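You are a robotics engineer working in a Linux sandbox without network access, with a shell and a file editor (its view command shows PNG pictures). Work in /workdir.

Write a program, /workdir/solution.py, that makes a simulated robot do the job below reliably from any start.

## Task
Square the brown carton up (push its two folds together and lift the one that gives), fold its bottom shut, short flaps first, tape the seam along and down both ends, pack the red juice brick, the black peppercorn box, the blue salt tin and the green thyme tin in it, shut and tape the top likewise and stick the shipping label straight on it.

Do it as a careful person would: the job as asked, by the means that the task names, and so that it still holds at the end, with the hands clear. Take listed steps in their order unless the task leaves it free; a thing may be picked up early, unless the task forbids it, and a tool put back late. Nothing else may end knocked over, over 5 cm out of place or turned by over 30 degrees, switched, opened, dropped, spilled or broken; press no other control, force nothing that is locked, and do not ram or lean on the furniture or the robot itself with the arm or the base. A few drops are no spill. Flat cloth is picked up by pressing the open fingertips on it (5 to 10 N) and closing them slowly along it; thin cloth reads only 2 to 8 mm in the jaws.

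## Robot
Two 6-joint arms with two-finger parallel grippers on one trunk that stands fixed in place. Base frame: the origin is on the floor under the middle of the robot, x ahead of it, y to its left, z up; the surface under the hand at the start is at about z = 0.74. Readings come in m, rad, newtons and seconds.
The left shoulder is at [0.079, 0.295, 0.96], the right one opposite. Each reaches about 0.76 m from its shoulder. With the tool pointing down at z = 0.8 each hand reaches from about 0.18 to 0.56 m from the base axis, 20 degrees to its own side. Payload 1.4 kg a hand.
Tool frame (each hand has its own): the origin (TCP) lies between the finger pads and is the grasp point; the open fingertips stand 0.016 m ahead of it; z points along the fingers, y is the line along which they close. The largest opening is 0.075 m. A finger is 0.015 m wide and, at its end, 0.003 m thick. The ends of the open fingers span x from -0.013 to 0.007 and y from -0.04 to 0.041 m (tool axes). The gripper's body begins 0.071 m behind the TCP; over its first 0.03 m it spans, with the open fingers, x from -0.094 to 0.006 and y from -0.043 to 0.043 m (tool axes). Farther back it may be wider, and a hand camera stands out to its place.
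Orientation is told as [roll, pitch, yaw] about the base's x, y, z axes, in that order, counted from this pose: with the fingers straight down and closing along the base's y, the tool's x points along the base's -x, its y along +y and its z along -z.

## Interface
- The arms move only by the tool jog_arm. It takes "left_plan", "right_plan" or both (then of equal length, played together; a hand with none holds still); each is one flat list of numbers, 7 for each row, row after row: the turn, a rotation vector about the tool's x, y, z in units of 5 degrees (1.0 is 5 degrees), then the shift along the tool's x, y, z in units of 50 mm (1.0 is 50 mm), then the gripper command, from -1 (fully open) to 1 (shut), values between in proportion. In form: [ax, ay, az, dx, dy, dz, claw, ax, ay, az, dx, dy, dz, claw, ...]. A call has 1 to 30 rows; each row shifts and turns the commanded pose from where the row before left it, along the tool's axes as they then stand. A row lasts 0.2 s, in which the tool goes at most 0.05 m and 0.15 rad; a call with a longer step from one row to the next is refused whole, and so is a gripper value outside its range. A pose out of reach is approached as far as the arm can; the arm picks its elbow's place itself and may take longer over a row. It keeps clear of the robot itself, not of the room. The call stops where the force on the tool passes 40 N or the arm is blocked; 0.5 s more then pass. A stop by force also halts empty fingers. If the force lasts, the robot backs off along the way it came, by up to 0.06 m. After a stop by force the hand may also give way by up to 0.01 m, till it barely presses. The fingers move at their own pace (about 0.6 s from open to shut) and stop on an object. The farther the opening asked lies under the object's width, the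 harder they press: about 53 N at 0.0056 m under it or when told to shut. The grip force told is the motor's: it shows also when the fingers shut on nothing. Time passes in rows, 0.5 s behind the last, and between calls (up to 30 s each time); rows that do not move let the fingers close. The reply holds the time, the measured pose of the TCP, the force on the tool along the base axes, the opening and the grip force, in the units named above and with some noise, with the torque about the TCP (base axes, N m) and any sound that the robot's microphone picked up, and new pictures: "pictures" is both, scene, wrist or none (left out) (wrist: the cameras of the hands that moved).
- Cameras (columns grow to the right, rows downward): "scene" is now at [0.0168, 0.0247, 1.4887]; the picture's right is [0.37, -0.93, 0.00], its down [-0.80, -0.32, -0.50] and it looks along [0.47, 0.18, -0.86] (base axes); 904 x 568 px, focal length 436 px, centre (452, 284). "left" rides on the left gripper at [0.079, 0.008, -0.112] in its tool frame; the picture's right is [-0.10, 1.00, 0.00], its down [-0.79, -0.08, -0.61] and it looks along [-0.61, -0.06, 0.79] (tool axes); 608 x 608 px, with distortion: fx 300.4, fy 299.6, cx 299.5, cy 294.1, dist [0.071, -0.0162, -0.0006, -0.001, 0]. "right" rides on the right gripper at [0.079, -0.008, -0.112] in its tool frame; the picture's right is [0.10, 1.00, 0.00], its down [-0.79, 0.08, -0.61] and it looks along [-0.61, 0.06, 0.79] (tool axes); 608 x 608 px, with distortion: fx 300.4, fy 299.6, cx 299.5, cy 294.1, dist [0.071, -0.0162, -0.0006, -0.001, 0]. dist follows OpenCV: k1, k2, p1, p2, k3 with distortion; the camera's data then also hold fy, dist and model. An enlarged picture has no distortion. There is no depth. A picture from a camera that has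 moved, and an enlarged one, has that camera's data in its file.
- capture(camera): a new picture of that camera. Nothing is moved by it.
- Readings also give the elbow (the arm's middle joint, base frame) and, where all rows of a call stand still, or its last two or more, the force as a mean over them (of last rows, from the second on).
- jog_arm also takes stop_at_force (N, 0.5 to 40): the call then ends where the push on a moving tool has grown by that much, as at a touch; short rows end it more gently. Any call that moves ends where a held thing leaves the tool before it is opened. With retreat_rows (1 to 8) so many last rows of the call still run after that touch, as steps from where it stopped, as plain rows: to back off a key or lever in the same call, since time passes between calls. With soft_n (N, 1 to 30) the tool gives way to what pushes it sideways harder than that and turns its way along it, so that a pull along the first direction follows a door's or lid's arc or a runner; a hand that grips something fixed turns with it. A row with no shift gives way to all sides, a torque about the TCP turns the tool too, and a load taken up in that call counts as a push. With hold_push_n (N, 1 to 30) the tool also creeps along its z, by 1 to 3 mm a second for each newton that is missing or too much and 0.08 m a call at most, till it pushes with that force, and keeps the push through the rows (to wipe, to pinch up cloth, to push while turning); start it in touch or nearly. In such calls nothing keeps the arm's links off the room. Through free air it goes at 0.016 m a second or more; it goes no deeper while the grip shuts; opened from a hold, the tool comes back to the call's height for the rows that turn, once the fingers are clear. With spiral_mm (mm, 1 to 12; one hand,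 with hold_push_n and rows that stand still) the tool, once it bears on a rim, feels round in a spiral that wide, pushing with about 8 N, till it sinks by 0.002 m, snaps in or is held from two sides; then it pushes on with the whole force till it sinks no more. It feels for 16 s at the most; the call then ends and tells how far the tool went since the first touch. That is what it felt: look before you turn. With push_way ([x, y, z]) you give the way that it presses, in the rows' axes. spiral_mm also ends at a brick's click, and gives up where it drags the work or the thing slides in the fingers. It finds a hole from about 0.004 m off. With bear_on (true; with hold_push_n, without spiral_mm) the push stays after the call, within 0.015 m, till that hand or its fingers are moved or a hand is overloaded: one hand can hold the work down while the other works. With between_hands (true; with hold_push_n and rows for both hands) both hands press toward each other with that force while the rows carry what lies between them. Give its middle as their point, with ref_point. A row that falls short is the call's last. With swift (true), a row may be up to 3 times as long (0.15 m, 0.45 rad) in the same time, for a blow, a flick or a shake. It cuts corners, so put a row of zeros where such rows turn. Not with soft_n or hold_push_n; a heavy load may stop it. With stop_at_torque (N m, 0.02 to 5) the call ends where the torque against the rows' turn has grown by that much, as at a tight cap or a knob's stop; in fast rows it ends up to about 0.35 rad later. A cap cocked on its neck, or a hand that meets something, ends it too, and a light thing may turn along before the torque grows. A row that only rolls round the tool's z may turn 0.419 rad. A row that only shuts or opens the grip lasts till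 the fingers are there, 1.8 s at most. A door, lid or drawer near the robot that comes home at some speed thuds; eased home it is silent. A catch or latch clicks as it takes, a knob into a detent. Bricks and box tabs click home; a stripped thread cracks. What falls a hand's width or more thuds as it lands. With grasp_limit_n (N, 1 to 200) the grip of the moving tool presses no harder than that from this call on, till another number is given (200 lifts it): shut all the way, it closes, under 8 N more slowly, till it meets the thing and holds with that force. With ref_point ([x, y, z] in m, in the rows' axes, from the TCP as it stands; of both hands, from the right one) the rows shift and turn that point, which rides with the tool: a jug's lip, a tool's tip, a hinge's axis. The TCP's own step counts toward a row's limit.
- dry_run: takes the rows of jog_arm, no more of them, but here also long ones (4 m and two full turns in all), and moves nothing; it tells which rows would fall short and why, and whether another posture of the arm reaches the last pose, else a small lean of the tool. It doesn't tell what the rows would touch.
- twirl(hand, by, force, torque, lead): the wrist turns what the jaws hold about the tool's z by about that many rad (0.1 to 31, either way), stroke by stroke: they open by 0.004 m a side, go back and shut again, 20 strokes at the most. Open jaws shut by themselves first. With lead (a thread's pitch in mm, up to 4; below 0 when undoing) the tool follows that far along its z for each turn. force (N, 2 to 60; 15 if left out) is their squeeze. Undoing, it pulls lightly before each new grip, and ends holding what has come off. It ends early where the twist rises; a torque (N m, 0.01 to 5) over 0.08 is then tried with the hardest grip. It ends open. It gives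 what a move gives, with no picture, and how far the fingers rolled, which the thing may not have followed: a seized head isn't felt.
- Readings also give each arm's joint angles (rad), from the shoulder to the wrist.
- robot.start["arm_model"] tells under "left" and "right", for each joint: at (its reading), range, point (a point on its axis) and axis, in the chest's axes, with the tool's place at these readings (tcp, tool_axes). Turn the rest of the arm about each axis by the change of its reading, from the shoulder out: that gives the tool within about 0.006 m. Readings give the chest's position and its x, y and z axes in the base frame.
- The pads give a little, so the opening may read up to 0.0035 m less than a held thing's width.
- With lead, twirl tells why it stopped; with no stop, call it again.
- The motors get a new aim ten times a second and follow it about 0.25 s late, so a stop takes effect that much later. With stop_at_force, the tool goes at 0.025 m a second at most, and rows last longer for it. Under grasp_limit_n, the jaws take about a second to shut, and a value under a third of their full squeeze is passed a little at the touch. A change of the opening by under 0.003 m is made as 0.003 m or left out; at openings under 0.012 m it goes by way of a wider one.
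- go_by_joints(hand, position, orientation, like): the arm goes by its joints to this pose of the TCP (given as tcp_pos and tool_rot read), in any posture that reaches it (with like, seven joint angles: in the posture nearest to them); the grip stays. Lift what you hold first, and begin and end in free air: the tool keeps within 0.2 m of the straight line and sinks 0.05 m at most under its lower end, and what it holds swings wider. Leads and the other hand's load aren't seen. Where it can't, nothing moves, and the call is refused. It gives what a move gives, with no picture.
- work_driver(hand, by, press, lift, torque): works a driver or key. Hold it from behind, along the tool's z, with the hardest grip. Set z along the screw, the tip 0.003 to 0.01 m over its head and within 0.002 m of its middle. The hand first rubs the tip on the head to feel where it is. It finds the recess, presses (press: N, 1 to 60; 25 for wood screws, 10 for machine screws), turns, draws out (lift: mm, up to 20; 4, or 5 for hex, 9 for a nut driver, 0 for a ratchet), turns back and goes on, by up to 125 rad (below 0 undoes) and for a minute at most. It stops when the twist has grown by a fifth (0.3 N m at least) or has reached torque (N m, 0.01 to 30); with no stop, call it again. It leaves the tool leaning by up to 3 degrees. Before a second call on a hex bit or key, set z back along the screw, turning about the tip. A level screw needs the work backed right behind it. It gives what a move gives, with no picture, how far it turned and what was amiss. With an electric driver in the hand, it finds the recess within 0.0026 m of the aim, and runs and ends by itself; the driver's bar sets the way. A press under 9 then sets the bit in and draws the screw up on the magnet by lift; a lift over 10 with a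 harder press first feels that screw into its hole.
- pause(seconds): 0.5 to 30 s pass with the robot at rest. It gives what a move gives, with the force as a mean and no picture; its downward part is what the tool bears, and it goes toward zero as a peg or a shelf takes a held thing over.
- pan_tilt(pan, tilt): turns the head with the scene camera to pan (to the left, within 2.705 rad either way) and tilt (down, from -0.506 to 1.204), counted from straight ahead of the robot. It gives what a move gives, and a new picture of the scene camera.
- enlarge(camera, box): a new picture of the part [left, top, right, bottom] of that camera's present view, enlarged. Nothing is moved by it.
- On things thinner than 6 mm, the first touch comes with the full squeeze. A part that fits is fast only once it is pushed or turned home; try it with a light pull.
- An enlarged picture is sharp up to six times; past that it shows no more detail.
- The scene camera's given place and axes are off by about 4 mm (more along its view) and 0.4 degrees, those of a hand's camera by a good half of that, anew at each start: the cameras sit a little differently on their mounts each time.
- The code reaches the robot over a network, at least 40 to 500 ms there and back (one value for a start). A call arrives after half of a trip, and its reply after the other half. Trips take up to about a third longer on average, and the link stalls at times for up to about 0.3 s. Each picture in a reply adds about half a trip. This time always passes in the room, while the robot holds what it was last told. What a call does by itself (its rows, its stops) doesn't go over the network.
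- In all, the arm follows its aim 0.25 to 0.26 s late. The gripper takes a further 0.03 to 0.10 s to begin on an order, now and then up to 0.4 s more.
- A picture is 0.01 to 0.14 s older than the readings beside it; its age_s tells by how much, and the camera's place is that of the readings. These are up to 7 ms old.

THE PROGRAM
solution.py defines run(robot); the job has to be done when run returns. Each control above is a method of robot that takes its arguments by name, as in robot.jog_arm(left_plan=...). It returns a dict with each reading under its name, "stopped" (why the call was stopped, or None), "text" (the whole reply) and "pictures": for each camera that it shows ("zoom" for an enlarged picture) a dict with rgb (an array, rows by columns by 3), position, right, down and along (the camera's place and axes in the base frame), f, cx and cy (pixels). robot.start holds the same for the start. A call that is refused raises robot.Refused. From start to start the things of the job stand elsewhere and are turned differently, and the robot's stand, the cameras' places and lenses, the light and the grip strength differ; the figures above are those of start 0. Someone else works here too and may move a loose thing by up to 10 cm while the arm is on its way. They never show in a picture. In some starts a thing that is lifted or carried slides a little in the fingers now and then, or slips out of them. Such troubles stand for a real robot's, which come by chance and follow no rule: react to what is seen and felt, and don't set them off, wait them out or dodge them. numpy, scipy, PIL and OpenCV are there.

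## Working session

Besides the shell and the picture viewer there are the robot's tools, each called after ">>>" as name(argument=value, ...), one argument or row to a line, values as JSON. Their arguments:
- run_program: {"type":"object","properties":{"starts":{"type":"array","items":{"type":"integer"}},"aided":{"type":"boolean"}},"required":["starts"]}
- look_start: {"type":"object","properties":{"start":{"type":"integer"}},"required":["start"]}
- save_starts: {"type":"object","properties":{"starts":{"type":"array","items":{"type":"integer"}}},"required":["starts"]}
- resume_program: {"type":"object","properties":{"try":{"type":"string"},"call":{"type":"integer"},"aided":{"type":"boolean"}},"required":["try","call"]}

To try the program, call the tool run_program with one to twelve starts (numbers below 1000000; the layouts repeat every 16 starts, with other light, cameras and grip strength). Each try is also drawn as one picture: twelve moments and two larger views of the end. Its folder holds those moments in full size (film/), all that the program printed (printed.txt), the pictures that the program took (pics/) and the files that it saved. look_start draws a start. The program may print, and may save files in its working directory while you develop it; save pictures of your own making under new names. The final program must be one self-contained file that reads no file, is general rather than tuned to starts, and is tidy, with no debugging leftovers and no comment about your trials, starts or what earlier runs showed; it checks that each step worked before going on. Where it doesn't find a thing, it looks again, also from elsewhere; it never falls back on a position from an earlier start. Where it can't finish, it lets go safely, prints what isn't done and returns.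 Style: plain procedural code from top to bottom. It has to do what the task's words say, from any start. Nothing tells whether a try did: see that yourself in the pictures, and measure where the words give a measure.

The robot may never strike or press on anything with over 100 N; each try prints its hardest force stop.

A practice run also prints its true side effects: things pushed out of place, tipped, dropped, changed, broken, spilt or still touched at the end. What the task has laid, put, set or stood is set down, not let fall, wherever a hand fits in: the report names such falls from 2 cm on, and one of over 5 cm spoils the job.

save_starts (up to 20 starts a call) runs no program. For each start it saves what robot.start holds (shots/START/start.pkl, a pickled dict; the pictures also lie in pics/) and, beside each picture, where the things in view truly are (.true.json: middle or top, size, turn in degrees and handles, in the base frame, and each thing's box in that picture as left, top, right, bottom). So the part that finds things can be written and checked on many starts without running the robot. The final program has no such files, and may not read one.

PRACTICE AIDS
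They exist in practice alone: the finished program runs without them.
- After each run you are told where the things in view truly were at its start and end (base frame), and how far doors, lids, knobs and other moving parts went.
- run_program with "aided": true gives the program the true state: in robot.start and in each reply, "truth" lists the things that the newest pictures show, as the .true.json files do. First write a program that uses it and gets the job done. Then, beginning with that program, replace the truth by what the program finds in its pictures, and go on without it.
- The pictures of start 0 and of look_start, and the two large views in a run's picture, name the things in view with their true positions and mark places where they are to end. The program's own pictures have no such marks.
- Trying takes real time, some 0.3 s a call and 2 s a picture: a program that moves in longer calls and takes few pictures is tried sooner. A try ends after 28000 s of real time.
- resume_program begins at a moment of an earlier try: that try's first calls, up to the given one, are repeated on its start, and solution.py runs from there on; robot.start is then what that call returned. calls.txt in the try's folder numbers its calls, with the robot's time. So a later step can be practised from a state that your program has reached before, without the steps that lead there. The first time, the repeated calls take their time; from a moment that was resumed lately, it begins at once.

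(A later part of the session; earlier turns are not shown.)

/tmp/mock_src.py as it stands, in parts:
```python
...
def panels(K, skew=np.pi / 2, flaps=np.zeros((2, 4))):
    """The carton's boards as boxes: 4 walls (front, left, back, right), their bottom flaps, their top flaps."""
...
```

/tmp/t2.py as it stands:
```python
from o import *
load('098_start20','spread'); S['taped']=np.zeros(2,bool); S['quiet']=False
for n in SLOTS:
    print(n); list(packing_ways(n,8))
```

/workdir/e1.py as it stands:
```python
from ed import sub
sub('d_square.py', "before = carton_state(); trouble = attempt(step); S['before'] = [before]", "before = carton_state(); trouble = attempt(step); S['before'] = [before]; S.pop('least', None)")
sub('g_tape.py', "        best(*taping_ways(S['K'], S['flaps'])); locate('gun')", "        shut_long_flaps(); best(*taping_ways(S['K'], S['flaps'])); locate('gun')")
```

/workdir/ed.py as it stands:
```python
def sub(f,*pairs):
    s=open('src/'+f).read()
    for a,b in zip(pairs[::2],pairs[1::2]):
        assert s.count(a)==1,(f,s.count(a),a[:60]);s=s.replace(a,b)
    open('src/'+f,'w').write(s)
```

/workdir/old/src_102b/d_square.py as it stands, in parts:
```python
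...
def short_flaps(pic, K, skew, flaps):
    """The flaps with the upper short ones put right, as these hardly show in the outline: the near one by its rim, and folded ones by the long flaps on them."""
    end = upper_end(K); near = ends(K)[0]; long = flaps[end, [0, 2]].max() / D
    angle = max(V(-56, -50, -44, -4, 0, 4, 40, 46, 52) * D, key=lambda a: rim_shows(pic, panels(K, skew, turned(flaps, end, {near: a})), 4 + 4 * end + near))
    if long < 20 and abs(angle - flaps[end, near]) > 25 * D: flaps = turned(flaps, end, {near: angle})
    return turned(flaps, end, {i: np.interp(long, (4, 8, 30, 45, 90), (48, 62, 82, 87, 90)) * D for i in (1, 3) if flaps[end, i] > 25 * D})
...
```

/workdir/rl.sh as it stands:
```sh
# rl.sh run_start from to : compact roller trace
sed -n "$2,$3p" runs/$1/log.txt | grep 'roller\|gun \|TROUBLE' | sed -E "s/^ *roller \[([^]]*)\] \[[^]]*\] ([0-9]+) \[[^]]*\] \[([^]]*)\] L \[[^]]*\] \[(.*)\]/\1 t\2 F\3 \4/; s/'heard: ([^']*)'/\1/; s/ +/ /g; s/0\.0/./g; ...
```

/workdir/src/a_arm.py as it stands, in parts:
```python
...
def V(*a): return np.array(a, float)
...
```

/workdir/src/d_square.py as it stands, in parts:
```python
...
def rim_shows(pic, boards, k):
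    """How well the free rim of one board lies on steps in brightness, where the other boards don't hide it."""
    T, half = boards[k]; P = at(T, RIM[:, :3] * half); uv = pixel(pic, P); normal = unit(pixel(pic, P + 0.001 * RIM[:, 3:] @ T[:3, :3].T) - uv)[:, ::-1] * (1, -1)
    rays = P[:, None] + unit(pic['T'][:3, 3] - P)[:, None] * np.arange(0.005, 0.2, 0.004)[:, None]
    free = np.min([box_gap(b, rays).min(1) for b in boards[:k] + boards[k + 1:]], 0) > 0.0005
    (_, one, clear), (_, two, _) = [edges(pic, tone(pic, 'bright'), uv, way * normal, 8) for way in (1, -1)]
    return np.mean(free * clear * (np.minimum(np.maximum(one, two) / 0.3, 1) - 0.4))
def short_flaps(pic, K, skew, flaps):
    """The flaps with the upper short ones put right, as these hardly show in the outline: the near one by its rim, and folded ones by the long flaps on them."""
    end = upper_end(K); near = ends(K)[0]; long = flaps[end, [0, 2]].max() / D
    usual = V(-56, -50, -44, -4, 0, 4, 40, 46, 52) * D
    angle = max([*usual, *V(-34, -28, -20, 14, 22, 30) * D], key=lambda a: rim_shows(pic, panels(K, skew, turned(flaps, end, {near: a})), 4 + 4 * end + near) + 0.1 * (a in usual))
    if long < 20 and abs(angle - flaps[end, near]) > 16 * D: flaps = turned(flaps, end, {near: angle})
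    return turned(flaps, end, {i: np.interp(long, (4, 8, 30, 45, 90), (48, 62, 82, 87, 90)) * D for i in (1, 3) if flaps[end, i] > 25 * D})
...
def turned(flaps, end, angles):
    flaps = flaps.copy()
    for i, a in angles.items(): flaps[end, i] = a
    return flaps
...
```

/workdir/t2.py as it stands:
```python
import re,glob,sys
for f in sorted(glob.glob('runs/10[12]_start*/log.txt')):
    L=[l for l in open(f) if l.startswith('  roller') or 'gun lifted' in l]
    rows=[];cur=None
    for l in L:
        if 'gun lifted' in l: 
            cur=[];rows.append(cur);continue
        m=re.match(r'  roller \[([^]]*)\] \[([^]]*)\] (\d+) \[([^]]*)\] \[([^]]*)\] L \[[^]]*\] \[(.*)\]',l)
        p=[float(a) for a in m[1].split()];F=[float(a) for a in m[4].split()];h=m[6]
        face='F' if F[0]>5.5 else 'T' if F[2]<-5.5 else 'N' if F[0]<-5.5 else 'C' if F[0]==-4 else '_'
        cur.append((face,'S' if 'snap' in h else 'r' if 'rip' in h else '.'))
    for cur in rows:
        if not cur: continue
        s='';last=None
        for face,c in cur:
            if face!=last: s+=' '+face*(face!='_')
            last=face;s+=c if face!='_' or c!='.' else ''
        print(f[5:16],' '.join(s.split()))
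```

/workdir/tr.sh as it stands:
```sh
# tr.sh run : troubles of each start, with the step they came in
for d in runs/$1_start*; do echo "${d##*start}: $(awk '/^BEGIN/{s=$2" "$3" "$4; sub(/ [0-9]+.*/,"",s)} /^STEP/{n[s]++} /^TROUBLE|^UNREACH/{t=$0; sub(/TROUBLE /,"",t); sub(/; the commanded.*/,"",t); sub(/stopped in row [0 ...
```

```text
truly, at the start (base frame, m): brown carton middle [0.507, 0.003, 0.742], turned -91.0 degrees; red juice brick middle [0.379, 0.316, 0.758], turned 0.0 degrees; brown carton inside top [0.46, 0.004, 0.818], turned -91.0 degrees; black peppercorn box middle [0.57, 0.315, 0.755], turned -3.0 degrees; blue salt tin middle [0.445, 0.171, 0.76], turned -84.0 degrees; green thyme tin middle [0.563, 0.219, 0.759], turned -60.0 degrees; shipping label middle [0.651, 0.18, 0.815], turned -87.0 degrees; brown carton back bottom flap middle [0.414, -0.146, 0.751], turned to 0.0 degrees (shut 90.0, open 0.0); brown carton front bottom flap middle [0.416, 0.004, 0.742], turned to 0.0 degrees (shut 90.0, open 0.0); brown carton left bottom flap middle [0.42, 0.034, 0.748], turned to 0.0 degrees (shut 90.0, open 0.0); brown carton right bottom flap middle [0.418, -0.176, 0.744], turned to -0.0 degrees (shut 90.0, open 0.0); brown carton back wall middle [0.506, -0.147, 0.751], turned to 178.0 degrees (shut 90.0, open 0.0); brown carton left wall middle [0.508, 0.033, 0.748], turned to 2.0 degrees (shut 90.0, open 0.0); brown carton back top flap middle [0.597, -0.148, 0.751], turned to 0.0 degrees (shut 90.0, open 0.0); brown carton front top flap middle [0.599, 0.002, 0.742], turned to 0.0 degrees (shut 90.0, open 0.0); brown carton left top flap middle [0.595, 0.032, 0.748], turned to 0.0 degrees (shut 90.0, open 0.0)
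truly, at the end (base frame, m): brown carton middle [0.462, 0.051, 0.795], turned -22.0 degrees; green thyme tin middle [0.443, -0.062, 0.765], turned -96.0 degrees; shipping label middle [0.651, 0.18, 0.815], turned -87.0 degrees; red tape gun middle [0.359, -0.476, 0.769], turned 27.0 degrees; brown carton left top flap middle [0.373, 0.006, 0.844], turned to 90.0 degrees (shut 90.0, open 0.0); purple shallot pot middle [0.4, -0.57, 0.76], turned 90.0 degrees; brown carton front top flap middle [0.448, 0.016, 0.848], turned to 90.3 degrees (shut 90.0, open 0.0); brown carton back top flap middle [0.425, -0.059, 0.848], turned to 90.3 degrees (shut 90.0, open 0.0)
truly, parts that move: brown carton back bottom flap turns from 90 (shut) to 0 (open) degrees: 0 at the start, -87.1 to 90.3 on the way, 90 at the end; brown carton front bottom flap turns from 90 (shut) to 0 (open) degrees: 0 at the start, -2.2 to 90.3 on the way, 90 at the end; brown carton left bottom flap turns from 90 (shut) to 0 (open) degrees: 0 at the start, -0.4 to 109.7 on the way, 89.7 at the end; brown carton right bottom flap turns from 90 (shut) to 0 (open) degrees: -0 at the start, -0.1 to 99.4 on the way, 89.7 at the end; brown carton back wall turns from 90 (shut) to 0 (open) degrees: 178 at the start, 45 to 178 on the way, 92.6 at the end; brown carton left wall turns from 90 (shut) to 0 (open) degrees: 2 at the start, 2 to 135 on the way, 87.4 at the end; brown carton back top flap turns from 90 (shut) to 0 (open) degrees: 0 at the start, -2.2 to 90.3 on the way, 90.3 at the end; brown carton front top flap turns from 90 (shut) to 0 (open) degrees: 0 at the start, -88.4 to 90.3 on the way, 90.3 at the end
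Stopped, as the tape has not run from end to end. Not done: taping the top, sticking the label on, putting the gun back.

start 79: the program ran to its end; ended at 165 s after 118 calls; force stops 0; side effects: none; picture: runs/103_start79/film.png
truly, at the start (base frame, m): brown carton middle [0.521, 0.04, 0.742], turned -93.0 degrees; red juice brick middle [0.347, 0.281, 0.758], turned 82.0 degrees; brown carton inside top [0.474, 0.043, 0.818], turned -93.0 degrees; black peppercorn box middle [0.457, 0.31, 0.755], turned 103.0 degrees; blue salt tin middle [0.431, 0.206, 0.76], turned -78.0 degrees; green thyme tin middle [0.441, 0.4, 0.759], turned 178.0 degrees; shipping label middle [0.578, 0.312, 0.815], turned -73.0 degrees; brown carton back bottom flap middle [0.421, -0.104, 0.751], turned to 0.0 degrees (shut 90.0, open 0.0); brown carton front bottom flap middle [0.43, 0.045, 0.742], turned to 0.0 degrees (shut 90.0, open 0.0); brown carton left bottom flap middle [0.435, 0.075, 0.748], turned to 0.0 degrees (shut 90.0, open 0.0); brown carton right bottom flap middle [0.424, -0.135, 0.744], turned to -0.0 degrees (shut 90.0, open 0.0); brown carton back wall middle [0.513, -0.109, 0.751], turned to 178.0 degrees (shut 90.0, open 0.0); brown carton left wall middle [0.522, 0.07, 0.748], turned to 2.0 degrees (shut 90.0, open 0.0); label feeder middle [0.602, 0.32, 0.777], turned -73.0 degrees; red tape gun middle [0.481, -0.286, 0.769], turned 12.0 degrees; brown carton back top flap middle [0.604, -0.114, 0.751], turned to 0.0 degrees (shut 90.0, open 0.0)
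truly, at the end (base frame, m): brown carton middle [0.521, 0.04, 0.742], turned -93.0 degrees; red juice brick middle [0.347, 0.281, 0.758], turned 82.0 degrees; brown carton inside top [0.474, 0.043, 0.818], turned -93.0 degrees; black peppercorn box middle [0.518, 0.279, 0.755], turned 104.0 degrees; blue salt tin middle [0.431, 0.206, 0.76], turned -78.0 degrees; green thyme tin middle [0.441, 0.4, 0.759], turned 178.0 degrees; shipping label middle [0.578, 0.312, 0.815], turned -73.0 degrees; purple shallot pot middle [0.35, -0.52, 0.76], turned 90.0 degrees; blue thyme pot middle [0.425, -0.52, 0.76], turned 90.0 degrees; red tape gun middle [0.481, -0.286, 0.769], turned 12.0 degrees; green chives pot middle [0.35, -0.595, 0.76], turned 90.0 degrees
truly, parts that move: brown carton back bottom flap turns from 90 (shut) to 0 (open) degrees: 0 at the start, 0 to 0 on the way, 0 at the end; brown carton front bottom flap turns from 90 (shut) to 0 (open) degrees: 0 at the start, 0 to 0 on the way, 0 at the end; brown carton left bottom flap turns from 90 (shut) to 0 (open) degrees: 0 at the start, 0 to 0 on the way, 0 at the end; brown carton right bottom flap turns from 90 (shut) to 0 (open) degrees: -0 at the start, -0 to -0 on the way, -0 at the end; brown carton back wall turns from 90 (shut) to 0 (open) degrees: 178 at the start, 178 to 178 on the way, 178 at the end; brown carton left wall turns from 90 (shut) to 0 (open) degrees: 2 at the start, 2 to 2 on the way, 2 at the end; brown carton back top flap turns from 90 (shut) to 0 (open) degrees: 0 at the start, 0 to 0 on the way, 0 at the end; brown carton left top flap turns from 90 (shut) to 0 (open) degrees: 0 at the start, 0 to 0 on the way, 0 at the end
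Stopped, as the hands cannot reach that. Not done: making room, squaring the carton up, standing it bottom up, folding the bottom, taping the bottom, turning the carton over, packing, folding the top, taping the top, sticking the label on, putting the gun back.
```

```bash
cd /workdir; sh tr.sh 103 420
```

```text
64: [folding the bottom] 452:the flap is not in the hand| 470:the flap is not in the hand| 488:the flap is not in the hand| 497:the flap is not in the hand| 
65: [packing] 987:the black peppercorn box is not in the hand| 1041:(left hand): the held thing left the tool| [taping the top] 1595:the tape has not run from end to end| 1618:the hands cannot reach that| 1634:the hands cannot reach that| 1649:the hands cannot reach that| 1664:the hands cannot reach that| 1670:the hands cannot reach that| 
67: 
68: [folding the bottom] 448:the flap is not in the hand| [packing] 1128:the hands cannot reach that| [taping the top] 1560:the tape has not run from end to end| 1585:the hands cannot reach that| 1600:the hands cannot reach that| 1616:the hands cannot reach that| 1631:the hands cannot reach that| 1638:the hands cannot reach that| 
69: 
70: [taping the top] 1479:the tape has not run from end to end| 1502:the hands cannot reach that| 1517:the hands cannot reach that| 1532:the hands cannot reach that| 1547:the hands cannot reach that| 1554:the hands cannot reach that| 1736:the hands cannot reach that| 1751:the hands cannot reach that| 1766:the hands cannot reach that| 1782:the hands cannot reach that| 1788:the hands cannot reach that| 1962:the hands canno
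71: [finding the things] 9:the table is not to be seen| 
75: [folding the bottom] 366:the flap is not in the hand| 383:the flap is not in the hand| 400:the flap is not in the hand| 412:the flap is not in the hand| 
76: [folding the bottom] 428:the flap is not in the hand| 518:the flap is not in the hand| 546:the flap is not in the hand| 635:the flap is not in the hand| 663:the flap is not in the hand| 752:the flap is not in the hand| 764:the flap is not in the hand| 
77: [squaring the carton] 249:the hands cannot reach that| 278:the blue salt tin is not in the hand| 417:the hands cannot reach that| [folding the bottom] 714:the flap is not in the hand| 734:the flap is not in the hand| 751:the flap is not in the hand| 763:the flap is not in the hand| 
78: [taping the bottom] 569:the hands cannot reach that| [packing] 926:out of reach| 985:out of reach| 1018:out of reach| [taping the top] 1454:the hands cannot reach that| 1553:the tape has torn| 1727:the tape has not run from end to end| 1898:the tape has not run from end to end| 1915:the tape has not run from end to end| 
79: [making room] 99:the hand does not get down on the black peppercorn b| 119:the hands cannot reach that| 130:the hands cannot reach that| 134:the hands cannot reach that| 
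```

```bash
cd /workdir; awk '/BEGIN folding the bottom/{f=1} f' runs/103_start75/log.txt | grep -v "^ *l \[" | cut -c1-210 | sed -n 1,48p
```

```text
BEGIN folding the bottom 221 366
STEP placed_step 221 366
  chose left [-60, -0.04, -90, 0] -1.0471 {'reach': ((-0.47), 5, [-0.5, 1.0, 1.1, 2.0, -1.0, -1.5]), 'carton': ((-0.04), 8)}
  chose right [30, 0.02, -90, 0] 0.0104 {'carton': ((0.01), 5)}
#222 t=370.4 r p=[0.2982 0.0308 1.017 ] F=[ 0.6  1.3 -1.5] o=0.0395
#223 t=371.8 r p=[0.3058 0.0413 0.9815] F=[ 0.8  1.8 -3. ] o=0.0395
#224 t=372.6 r p=[0.3056 0.0417 0.9733] F=[ 1.   1.8 -3. ] o=0.0395
#225 t=373.3 r p=[0.3067 0.042  0.9707] F=[ 0.6  0.9 -1.8] o=0.0395
#226 t=374.5 r p=[0.3071 0.042  0.9707] F=[ 0.6  0.8 -1.8] o=0.0024
#227 t=375.9 r p=[0.3174 0.0358 0.9687] F=[-1.1 -0.  -5.1] o=0.0024
   T turn ([0.356, -0.089, 0.869], -25.0, 90) bbf:-45 lbf:13 lw:86 rw:86
#228 t=377.2 r p=[0.3288 0.03   0.9647] F=[-0.7  0.  -4.9] o=0.0024
   T turn ([0.357, -0.089, 0.869], -25.0, 90) bbf:-45 lbf:26 lw:86 rw:86
#229 t=378.4 r p=[0.3396 0.0248 0.958 ] F=[-0.3  0.  -5. ] o=0.0024
   T turn ([0.359, -0.089, 0.869], -25.0, 90) bbf:-45 lbf:39 lw:86 rw:86
#230 t=379.5 r p=[0.3485 0.0195 0.9482] F=[ 0.   0.1 -5.5] o=0.0024
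   T turn ([0.359, -0.09, 0.869], -25.0, 90) bbf:-45 lbf:52 lw:86 rw:86
#231 t=380.9 r p=[0.3521 0.0172 0.9442] F=[ 1.6 -0.7 -6.6] o=0.0178
   T press ([0.359, -0.09, 0.869], -25.0, 90) bbf:-45 lbf:52 lw:86 rw:86
#232 t=382.6 r p=[0.363  0.0108 0.929 ] F=[ 1.3 -1.2 -5.3] o=0.0283
   T press ([0.359, -0.092, 0.869], -26.0, 90) bbf:-45 lbf:75 lw:87 rw:87
#233 t=384.2 r p=[0.3668 0.0084 0.9161] F=[ 1.1 -1.6 -3.3] o=0.0353
   T press ([0.359, -0.093, 0.869], -26.0, 90) bbf:-45 lbf:98 lw:87 rw:87
#234 t=386.6 r p=[0.3571 0.013  0.9409] F=[-0.1  0.7 -0.5] o=0.0353
#235 t=388.3 r p=[0.3562 0.0134 0.9905] F=[ 0.1 -0.6  1.8] o=0.0353
#236 t=391.1 r p=[ 0.3214 -0.3805  1.1412] F=[-0.1 -0.3  0.3] o=0.0353
  shares [0.83 0.83]
  == measured 0.83 front wall err [-2.  2. -1.] K [ 0.397 -0.025  0.868] long axis 154.1 skew 86.0 [[0, -20, -46, 1], [2, 0, 0, 0]]
   T  ([0.361, -0.093, 0.869], -26.0, 90) bbf:-45 lbf:49
STEP placed_step 238 391
  chose left [-60, -0.04, -90, 0] -1.0503 {'reach': ((-0.5), 5, [-0.5, 1.1, 1.0, 2.0, -1.0, -1.5]), 'carton': ((-0.038), 8)}
  chose right [30, 0.02, -90, 0] 0.0103 {'carton': ((0.01), 5)}
#239 t=395.8 r p=[0.2778 0.049  1.0149] F=[ 1.7  0.6 -1.9] o=0.0403
#240 t=397.1 r p=[0.2924 0.049  0.9789] F=[ 2.2  1.4 -3.4] o=0.0403
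#241 t=397.9 r p=[0.2926 0.0489 0.9692] F=[ 1.8  1.2 -3.2] o=0.0403
#242 t=398.7 r p=[0.2927 0.0496 0.9679] F=[ 1.4  0.9 -2.6] o=0.0403
#243 t=399.7 r p=[0.2926 0.0496 0.9678] F=[ 1.4  0.8 -2.6] o=0.0000
TROUBLE the flap is not in the hand
#244 t=401.0 l p=[0.3226 0.3792 1.1379] F=[-0.1  0.1  0.1] o=0.0416
#245 t=402.2 r p=[0.2926 0.0495 0.968 ] F=[ 0.1  0.1 -0.1] o=0.0119
  chose right [1, 0.5] 0.005 {}
#246 t=403.6 r p=[0.2721 0.0374 1.0156] F=[-1.  -0.6  2.6] o=0.0119
#247 t=406.4 r p=[ 0.3215 -0.3811  1.1409] F=[-0.6  0.5  0.3] o=0.0119
  shares [0.82 0.82]
  == measured 0.82 front wall err [-3.  2. -1.] K [ 0.397 -0.025  0.868] long axis 154.1 skew 85.7 [[0, -11, -46, 1], [2, 0, 0, 0]]
   T  ([0.361, -0.093, 0.869], -26.0, 90) bbf:-45 lbf:49
STEP placed_step 249 406
  chose left [-60, -0.04, -90, 0] -1.0507 {'reach': ((-0.51), 5, [-0.5, 1.1, 1.0, 2.0, -1.0, -1.5]), 'carton': ((-0.038), 8)}
```

```bash
cd /workdir; python - <<'E'
from ed import sub
sub('d_square.py','''    usual = V(-56, -50, -44, -4, 0, 4, 40, 46, 52) * D
    angle = max([*usual, *V(-34, -28, -20, 14, 22, 30) * D], key=lambda a: rim_shows(pic, panels(K, skew, turned(flaps, end, {near: a})), 4 + 4 * end + near) + 0.1 * (a in usual))
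    if long < 20 and abs(angle - flaps[end, near]) > 16 * D:''','''    angle = max(V(-56, -50, -44, -4, 0, 4, 40, 46, 52) * D, key=lambda a: rim_shows(pic, panels(K, skew, turned(flaps, end, {near: a})), 4 + 4 * end + near))
    if long < 20 and abs(angle - flaps[end, near]) > 25 * D:''')
E
sed -i 's/runs\/10\[12\]_start/runs\/%s_start/; s/log.txt.))/log.txt'"'"'%sys.argv[1]))/' t2.py; python t2.py 103 | sed 's/_start/_/' | awk '{s=$1; for(i=2;i<=NF;i++) if($i !~ /^T/) s=s" "$i; print s}' | paste - - - ; grep -h "tape shows" runs/103_start{65,68,70,78}/log.txt; sh rl.sh 103_start70 1440 1479 150 | tail -12
```

```text
103_65 Frr...r. Nrr.r. C.S	103_65 Fr.r..r. N...... C.S	103_65 Frr..r. NrrrS
103_67 Frr...r. Nrr.r C.S	103_67 Fr.r..r. Nrr.. C.S	103_68 Fr..r..r Nrrr. C.S
103_68 Fr...r.r. r N...... CS	103_68 Fr..r.r. NrrrS	103_69 Fr..r..r Nrrr. C.S
103_69 Fr..r..r NrrrS	103_70 Fr..r..r. Nrr. CrS	103_70 Fr.r..r. N...... C.S
103_70 Frr...r. Nr..S	103_70 Frr..r. Nr..S	103_70 Fr.r..r Nr..S
103_78 F.r..r.. r Nrrr. C.S	103_78 FSS S	103_78 Fr..r..r N..... C.S
103_78 Fr..r..r N..... C.S		
  tape shows [21 20 21 20 19 18 16 16 17]
  tape shows [21 21 21 20 19 19 17 15 15]
  tape shows [21 20 20 19 19 18 16 11 13]
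  tape shows [20 20 20 20 20 19 18  9  8]
  tape shows [21 20 20 20 19 17 16 21 21]
  tape shows [21 20 20 20 19 18 16  9  0]
  tape shows [21 21 20 20 19 17 16  9  0]
  tape shows [21 21 21 20 19 18 16  9  0]
  tape shows [21 20 20 20 19 18 17  8  8]
0.123 .04 .05 t52 F0.9 0.5 0.4 | 0.125 -0. -.16 t52 F 0.3 -0.3 0.3 | 0.116 .06 -.17 t52 F-6.8 -1.9 -1.1 | 0.115 .07 -.17 t52 F-8. -1.7 -0.9 | 0.114 .0
```

```bash
cd /workdir; for s in 70 68 78; do n=$(grep -n -m1 "tape has not run" runs/103_start$s/log.txt | cut -d: -f1); echo == $s; sed -n "$((n-50)),${n}p" runs/103_start$s/log.txt | grep "^  roller" | tail -13 | sed 's/  */ /g; s/\[ /[/g; s/ \]/]/g; s/ L \[[^]]*\]//' | cut -c8-140; grep "== measured" runs/103_start$s/log.txt | tail -1 | cut -c1-120; done; echo good; n=$(grep -n "tape shows" runs/103_start69/log.txt | tail -1| cut -d: -f1); sed -n "$((n-60)),${n}p" runs/103_start69/log.txt | grep "^  roller" | tail -7 | sed 's/  */ /g; s/\[ /[/g; s/ \]/]/g; s/ L \[[^]]*\]//' | cut -c8-140
```

```text
== 70
 [0.092 0.001 0.006] [0.093 0. 0.005] 52 [-0.6 -0.9 -6.] [-0.5 -1.1 -5.3] []
 [0.096 0.002 0.006] [0.099 0. 0.006] 52 [-0.6 -1. -6.] [-0.3 -0.8 -5.4] []
 [0.123 0.004 0.005] [0.127 0. 0.006] 52 [0. 0. 0.] [0.9 0.5 0.4] []
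 [0.125 -0. -0.016] [0.127 0. -0.02] 52 [0. 0. 0.] [0.3 -0.3 0.3] []
 [0.116 0.006 -0.017] [0.123 0. -0.02] 52 [-6. -0. -0.] [-6.8 -1.9 -1.1] []
 [0.115 0.007 -0.017] [0.123 0. -0.02] 52 [-7.5 -0. -0.] [-8. -1.7 -0.9] []
 [0.114 0.008 -0.017] [0.123 0. -0.02] 52 [-9. -0. -0.] [-9.4 -1.4 -0.9] []
 [0.113 0.009 -0.032] [0.114 0. -0.026] 52 [-9. -0. -2.] [-9.7 -1.6 -1.7] []
 [0.114 0.01 -0.049] [0.113 0. -0.041] 52 [-9. -1.1 -2.8] [-9.5 -2.6 -1.8] []
 [0.114 0.008 -0.065] [0.114 0. -0.057] 52 [-9. -2. -2.9] [-8.9 -2.7 -1.3] []
 [0.115 0.008 -0.066] [0.114 0.008 -0.065] 44 [-4. -0. -0.] [-4.5 -1. -1.] []
 [0.117 0.004 -0.061] [0.114 0.008 -0.065] 36 [-4. -0. -0.] [-4.3 -0.5 -1.6] ['heard: snap']
 [0.143 0.012 -0.067] [0.144 0.008 -0.065] 36 [0. 0. 0.] [-0.4 -0.4 -0.2] []
  == measured 0.88 front wall err [-2. -0. -0.] K [ 0.442 -0.022  0.795] long axis 149.7 skew 88.2 [[90, 90, 90, 90], [8
== 68
 [0.089 0.001 0.005] [0.093 0. 0.004] 52 [1.9 1.6 -6.] [1.7 1. -6.2] []
 [0.099 0.002 0.004] [0.101 0. 0.005] 52 [2.4 1.8 -6.] [2.2 1.4 -6.3] []
 [0.125 0. -0.001] [0.129 0. 0.004] 52 [0. 0. 0.] [1.9 2.2 1.6] []
 [0.129 -0. 0.002] [0.129 0. 0.004] 52 [2.1 2.3 2.] [2.2 2.3 2.] []
 [0.128 -0.002 -0.021] [0.129 0. -0.022] 52 [0. 0. 0.] [0.5 0.2 0.5] []
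 [0.116 0.006 -0.02] [0.125 0. -0.022] 52 [-6. -0. -0.] [-5.6 -0.8 -0.4] []
 [0.115 0.006 -0.02] [0.125 0. -0.022] 52 [-7.5 -0. -0.] [-6.9 -0.5 -0.2] []
 [0.114 0.007 -0.02] [0.125 0. -0.022] 52 [-9. -0. -0.] [-8. -0.6 -0.2] []
 [0.112 0.006 -0.036] [0.114 0. -0.029] 52 [-9. -0. -2.] [-9.1 -1.2 -1.6] []
 [0.112 0.005 -0.049] [0.112 0. -0.045] 52 [-9. -0.4 -1.8] [-9.9 -2.3 -1.6] []
 [0.111 0.003 -0.063] [0.112 0. -0.058] 52 [-9. -0.8 -1.8] [-9. -1.5 -1.1] []
 [0.112 -0.002 -0.068] [0.111 0.003 -0.063] 44 [-4. -0. -0.] [-2.1 2.4 1.4] ['heard: snap']
 [0.137 0.002 -0.066] [0.141 0.003 -0.063] 44 [0. 0. 0.] [2.6 3.3 2.7] []
  == measured 0.82 front wall err [-1.  1. -0.] K [0.452 0.003 0.795] long axis 146.9 skew 89.4 [[90, 90, 90, 90], [90, 
== 78
 [0.077 0.001 0.01] [0.075 0. 0.009] 47 [-0.4 -1.3 -6.] [-1.4 -2. -5.4] ['heard: rip']
 [0.089 -0.001 0.01] [0.091 0. 0.01] 52 [-1.4 -2. -6.] [1.4 1.1 -2.] []
 [0.098 -0.001 0.01] [0.098 0. 0.01] 52 [-0.4 -1.3 -6.] [1.5 0.9 -3.4] ['heard: rip']
 [0.124 0.003 0.007] [0.126 0. 0.01] 52 [0. 0. 0.] [2.8 2.9 3.7] []
 [0.125 0.001 -0.013] [0.126 0. -0.016] 52 [0. 0. 0.] [1.3 0.8 2.6] []
 [0.115 0.01 -0.016] [0.122 0. -0.016] 52 [-6. -0. -0.] [-5.9 -1.2 0.5] []
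 [0.114 0.011 -0.016] [0.122 0. -0.016] 52 [-7.5 -0. -0.] [-7.3 -1.3 0.6] []
 [0.113 0.013 -0.016] [0.122 0. -0.016] 52 [-9. -0. -0.] [-8.9 -1.4 0.6] []
 [0.112 0.016 -0.034] [0.113 0. -0.025] 52 [-9. -0. -2.] [-10.8 -3.2 -1.7] []
 [0.113 0.017 -0.061] [0.112 0. -0.043] 52 [-9. -2. -4.4] [-7.9 -2.1 -0.5] []
 [0.113 0.021 -0.063] [0.113 0.017 -0.061] 44 [-4. -0. -0.] [-3.7 0.1 1.2] []
 [0.114 0.014 -0.057] [0.113 0.017 -0.061] 36 [-4. -0. -0.] [-2.5 1.9 1.1] ['heard: snap']
 [0.139 0.025 -0.066] [0.143 0.017 -0.061] 36 [0. 0. 0.] [1. 1.3 2.7] []
  == measured 0.91 front wall err [-1. -1. -0.] K [ 0.435 -0.022  0.795] long axis 158.3 skew 87.9 [[90, 90, 90, 90], [8
good
 [0.122 0.002 -0.001] [0.125 0. 0.006] 52 [0. 0. 0.] [2.3 2.2 2.6] []
 [0.126 -0.005 -0.02] [0.125 0. -0.02] 52 [0. 0. 0.] [1. 0.8 1.3] []
 [0.113 0.004 -0.018] [0.121 0. -0.02] 52 [-6. -0. -0.] [-5.1 -0.5 0.1] ['heard: rip']
 [0.113 0.004 -0.034] [0.113 0. -0.027] 52 [-6. -0. -2.] [-6. -1. -1.2] ['heard: rip']
 [0.113 0.004 -0.049] [0.113 0. -0.043] 52 [-6. 0.2 -1.2] [-5.9 -0.8 -0.1] ['heard: rip']
 [0.113 0.002 -0.06] [0.113 0. -0.057] 52 [-6. 0.4 -0.5] [-6.2 -0.6 0.2] ['heard: snap, rip']
 [0.141 0.001 -0.065] [0.143 0.002 -0.06] 52 [0. 0. 0.] [3.2 3.1 3.3] []
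```

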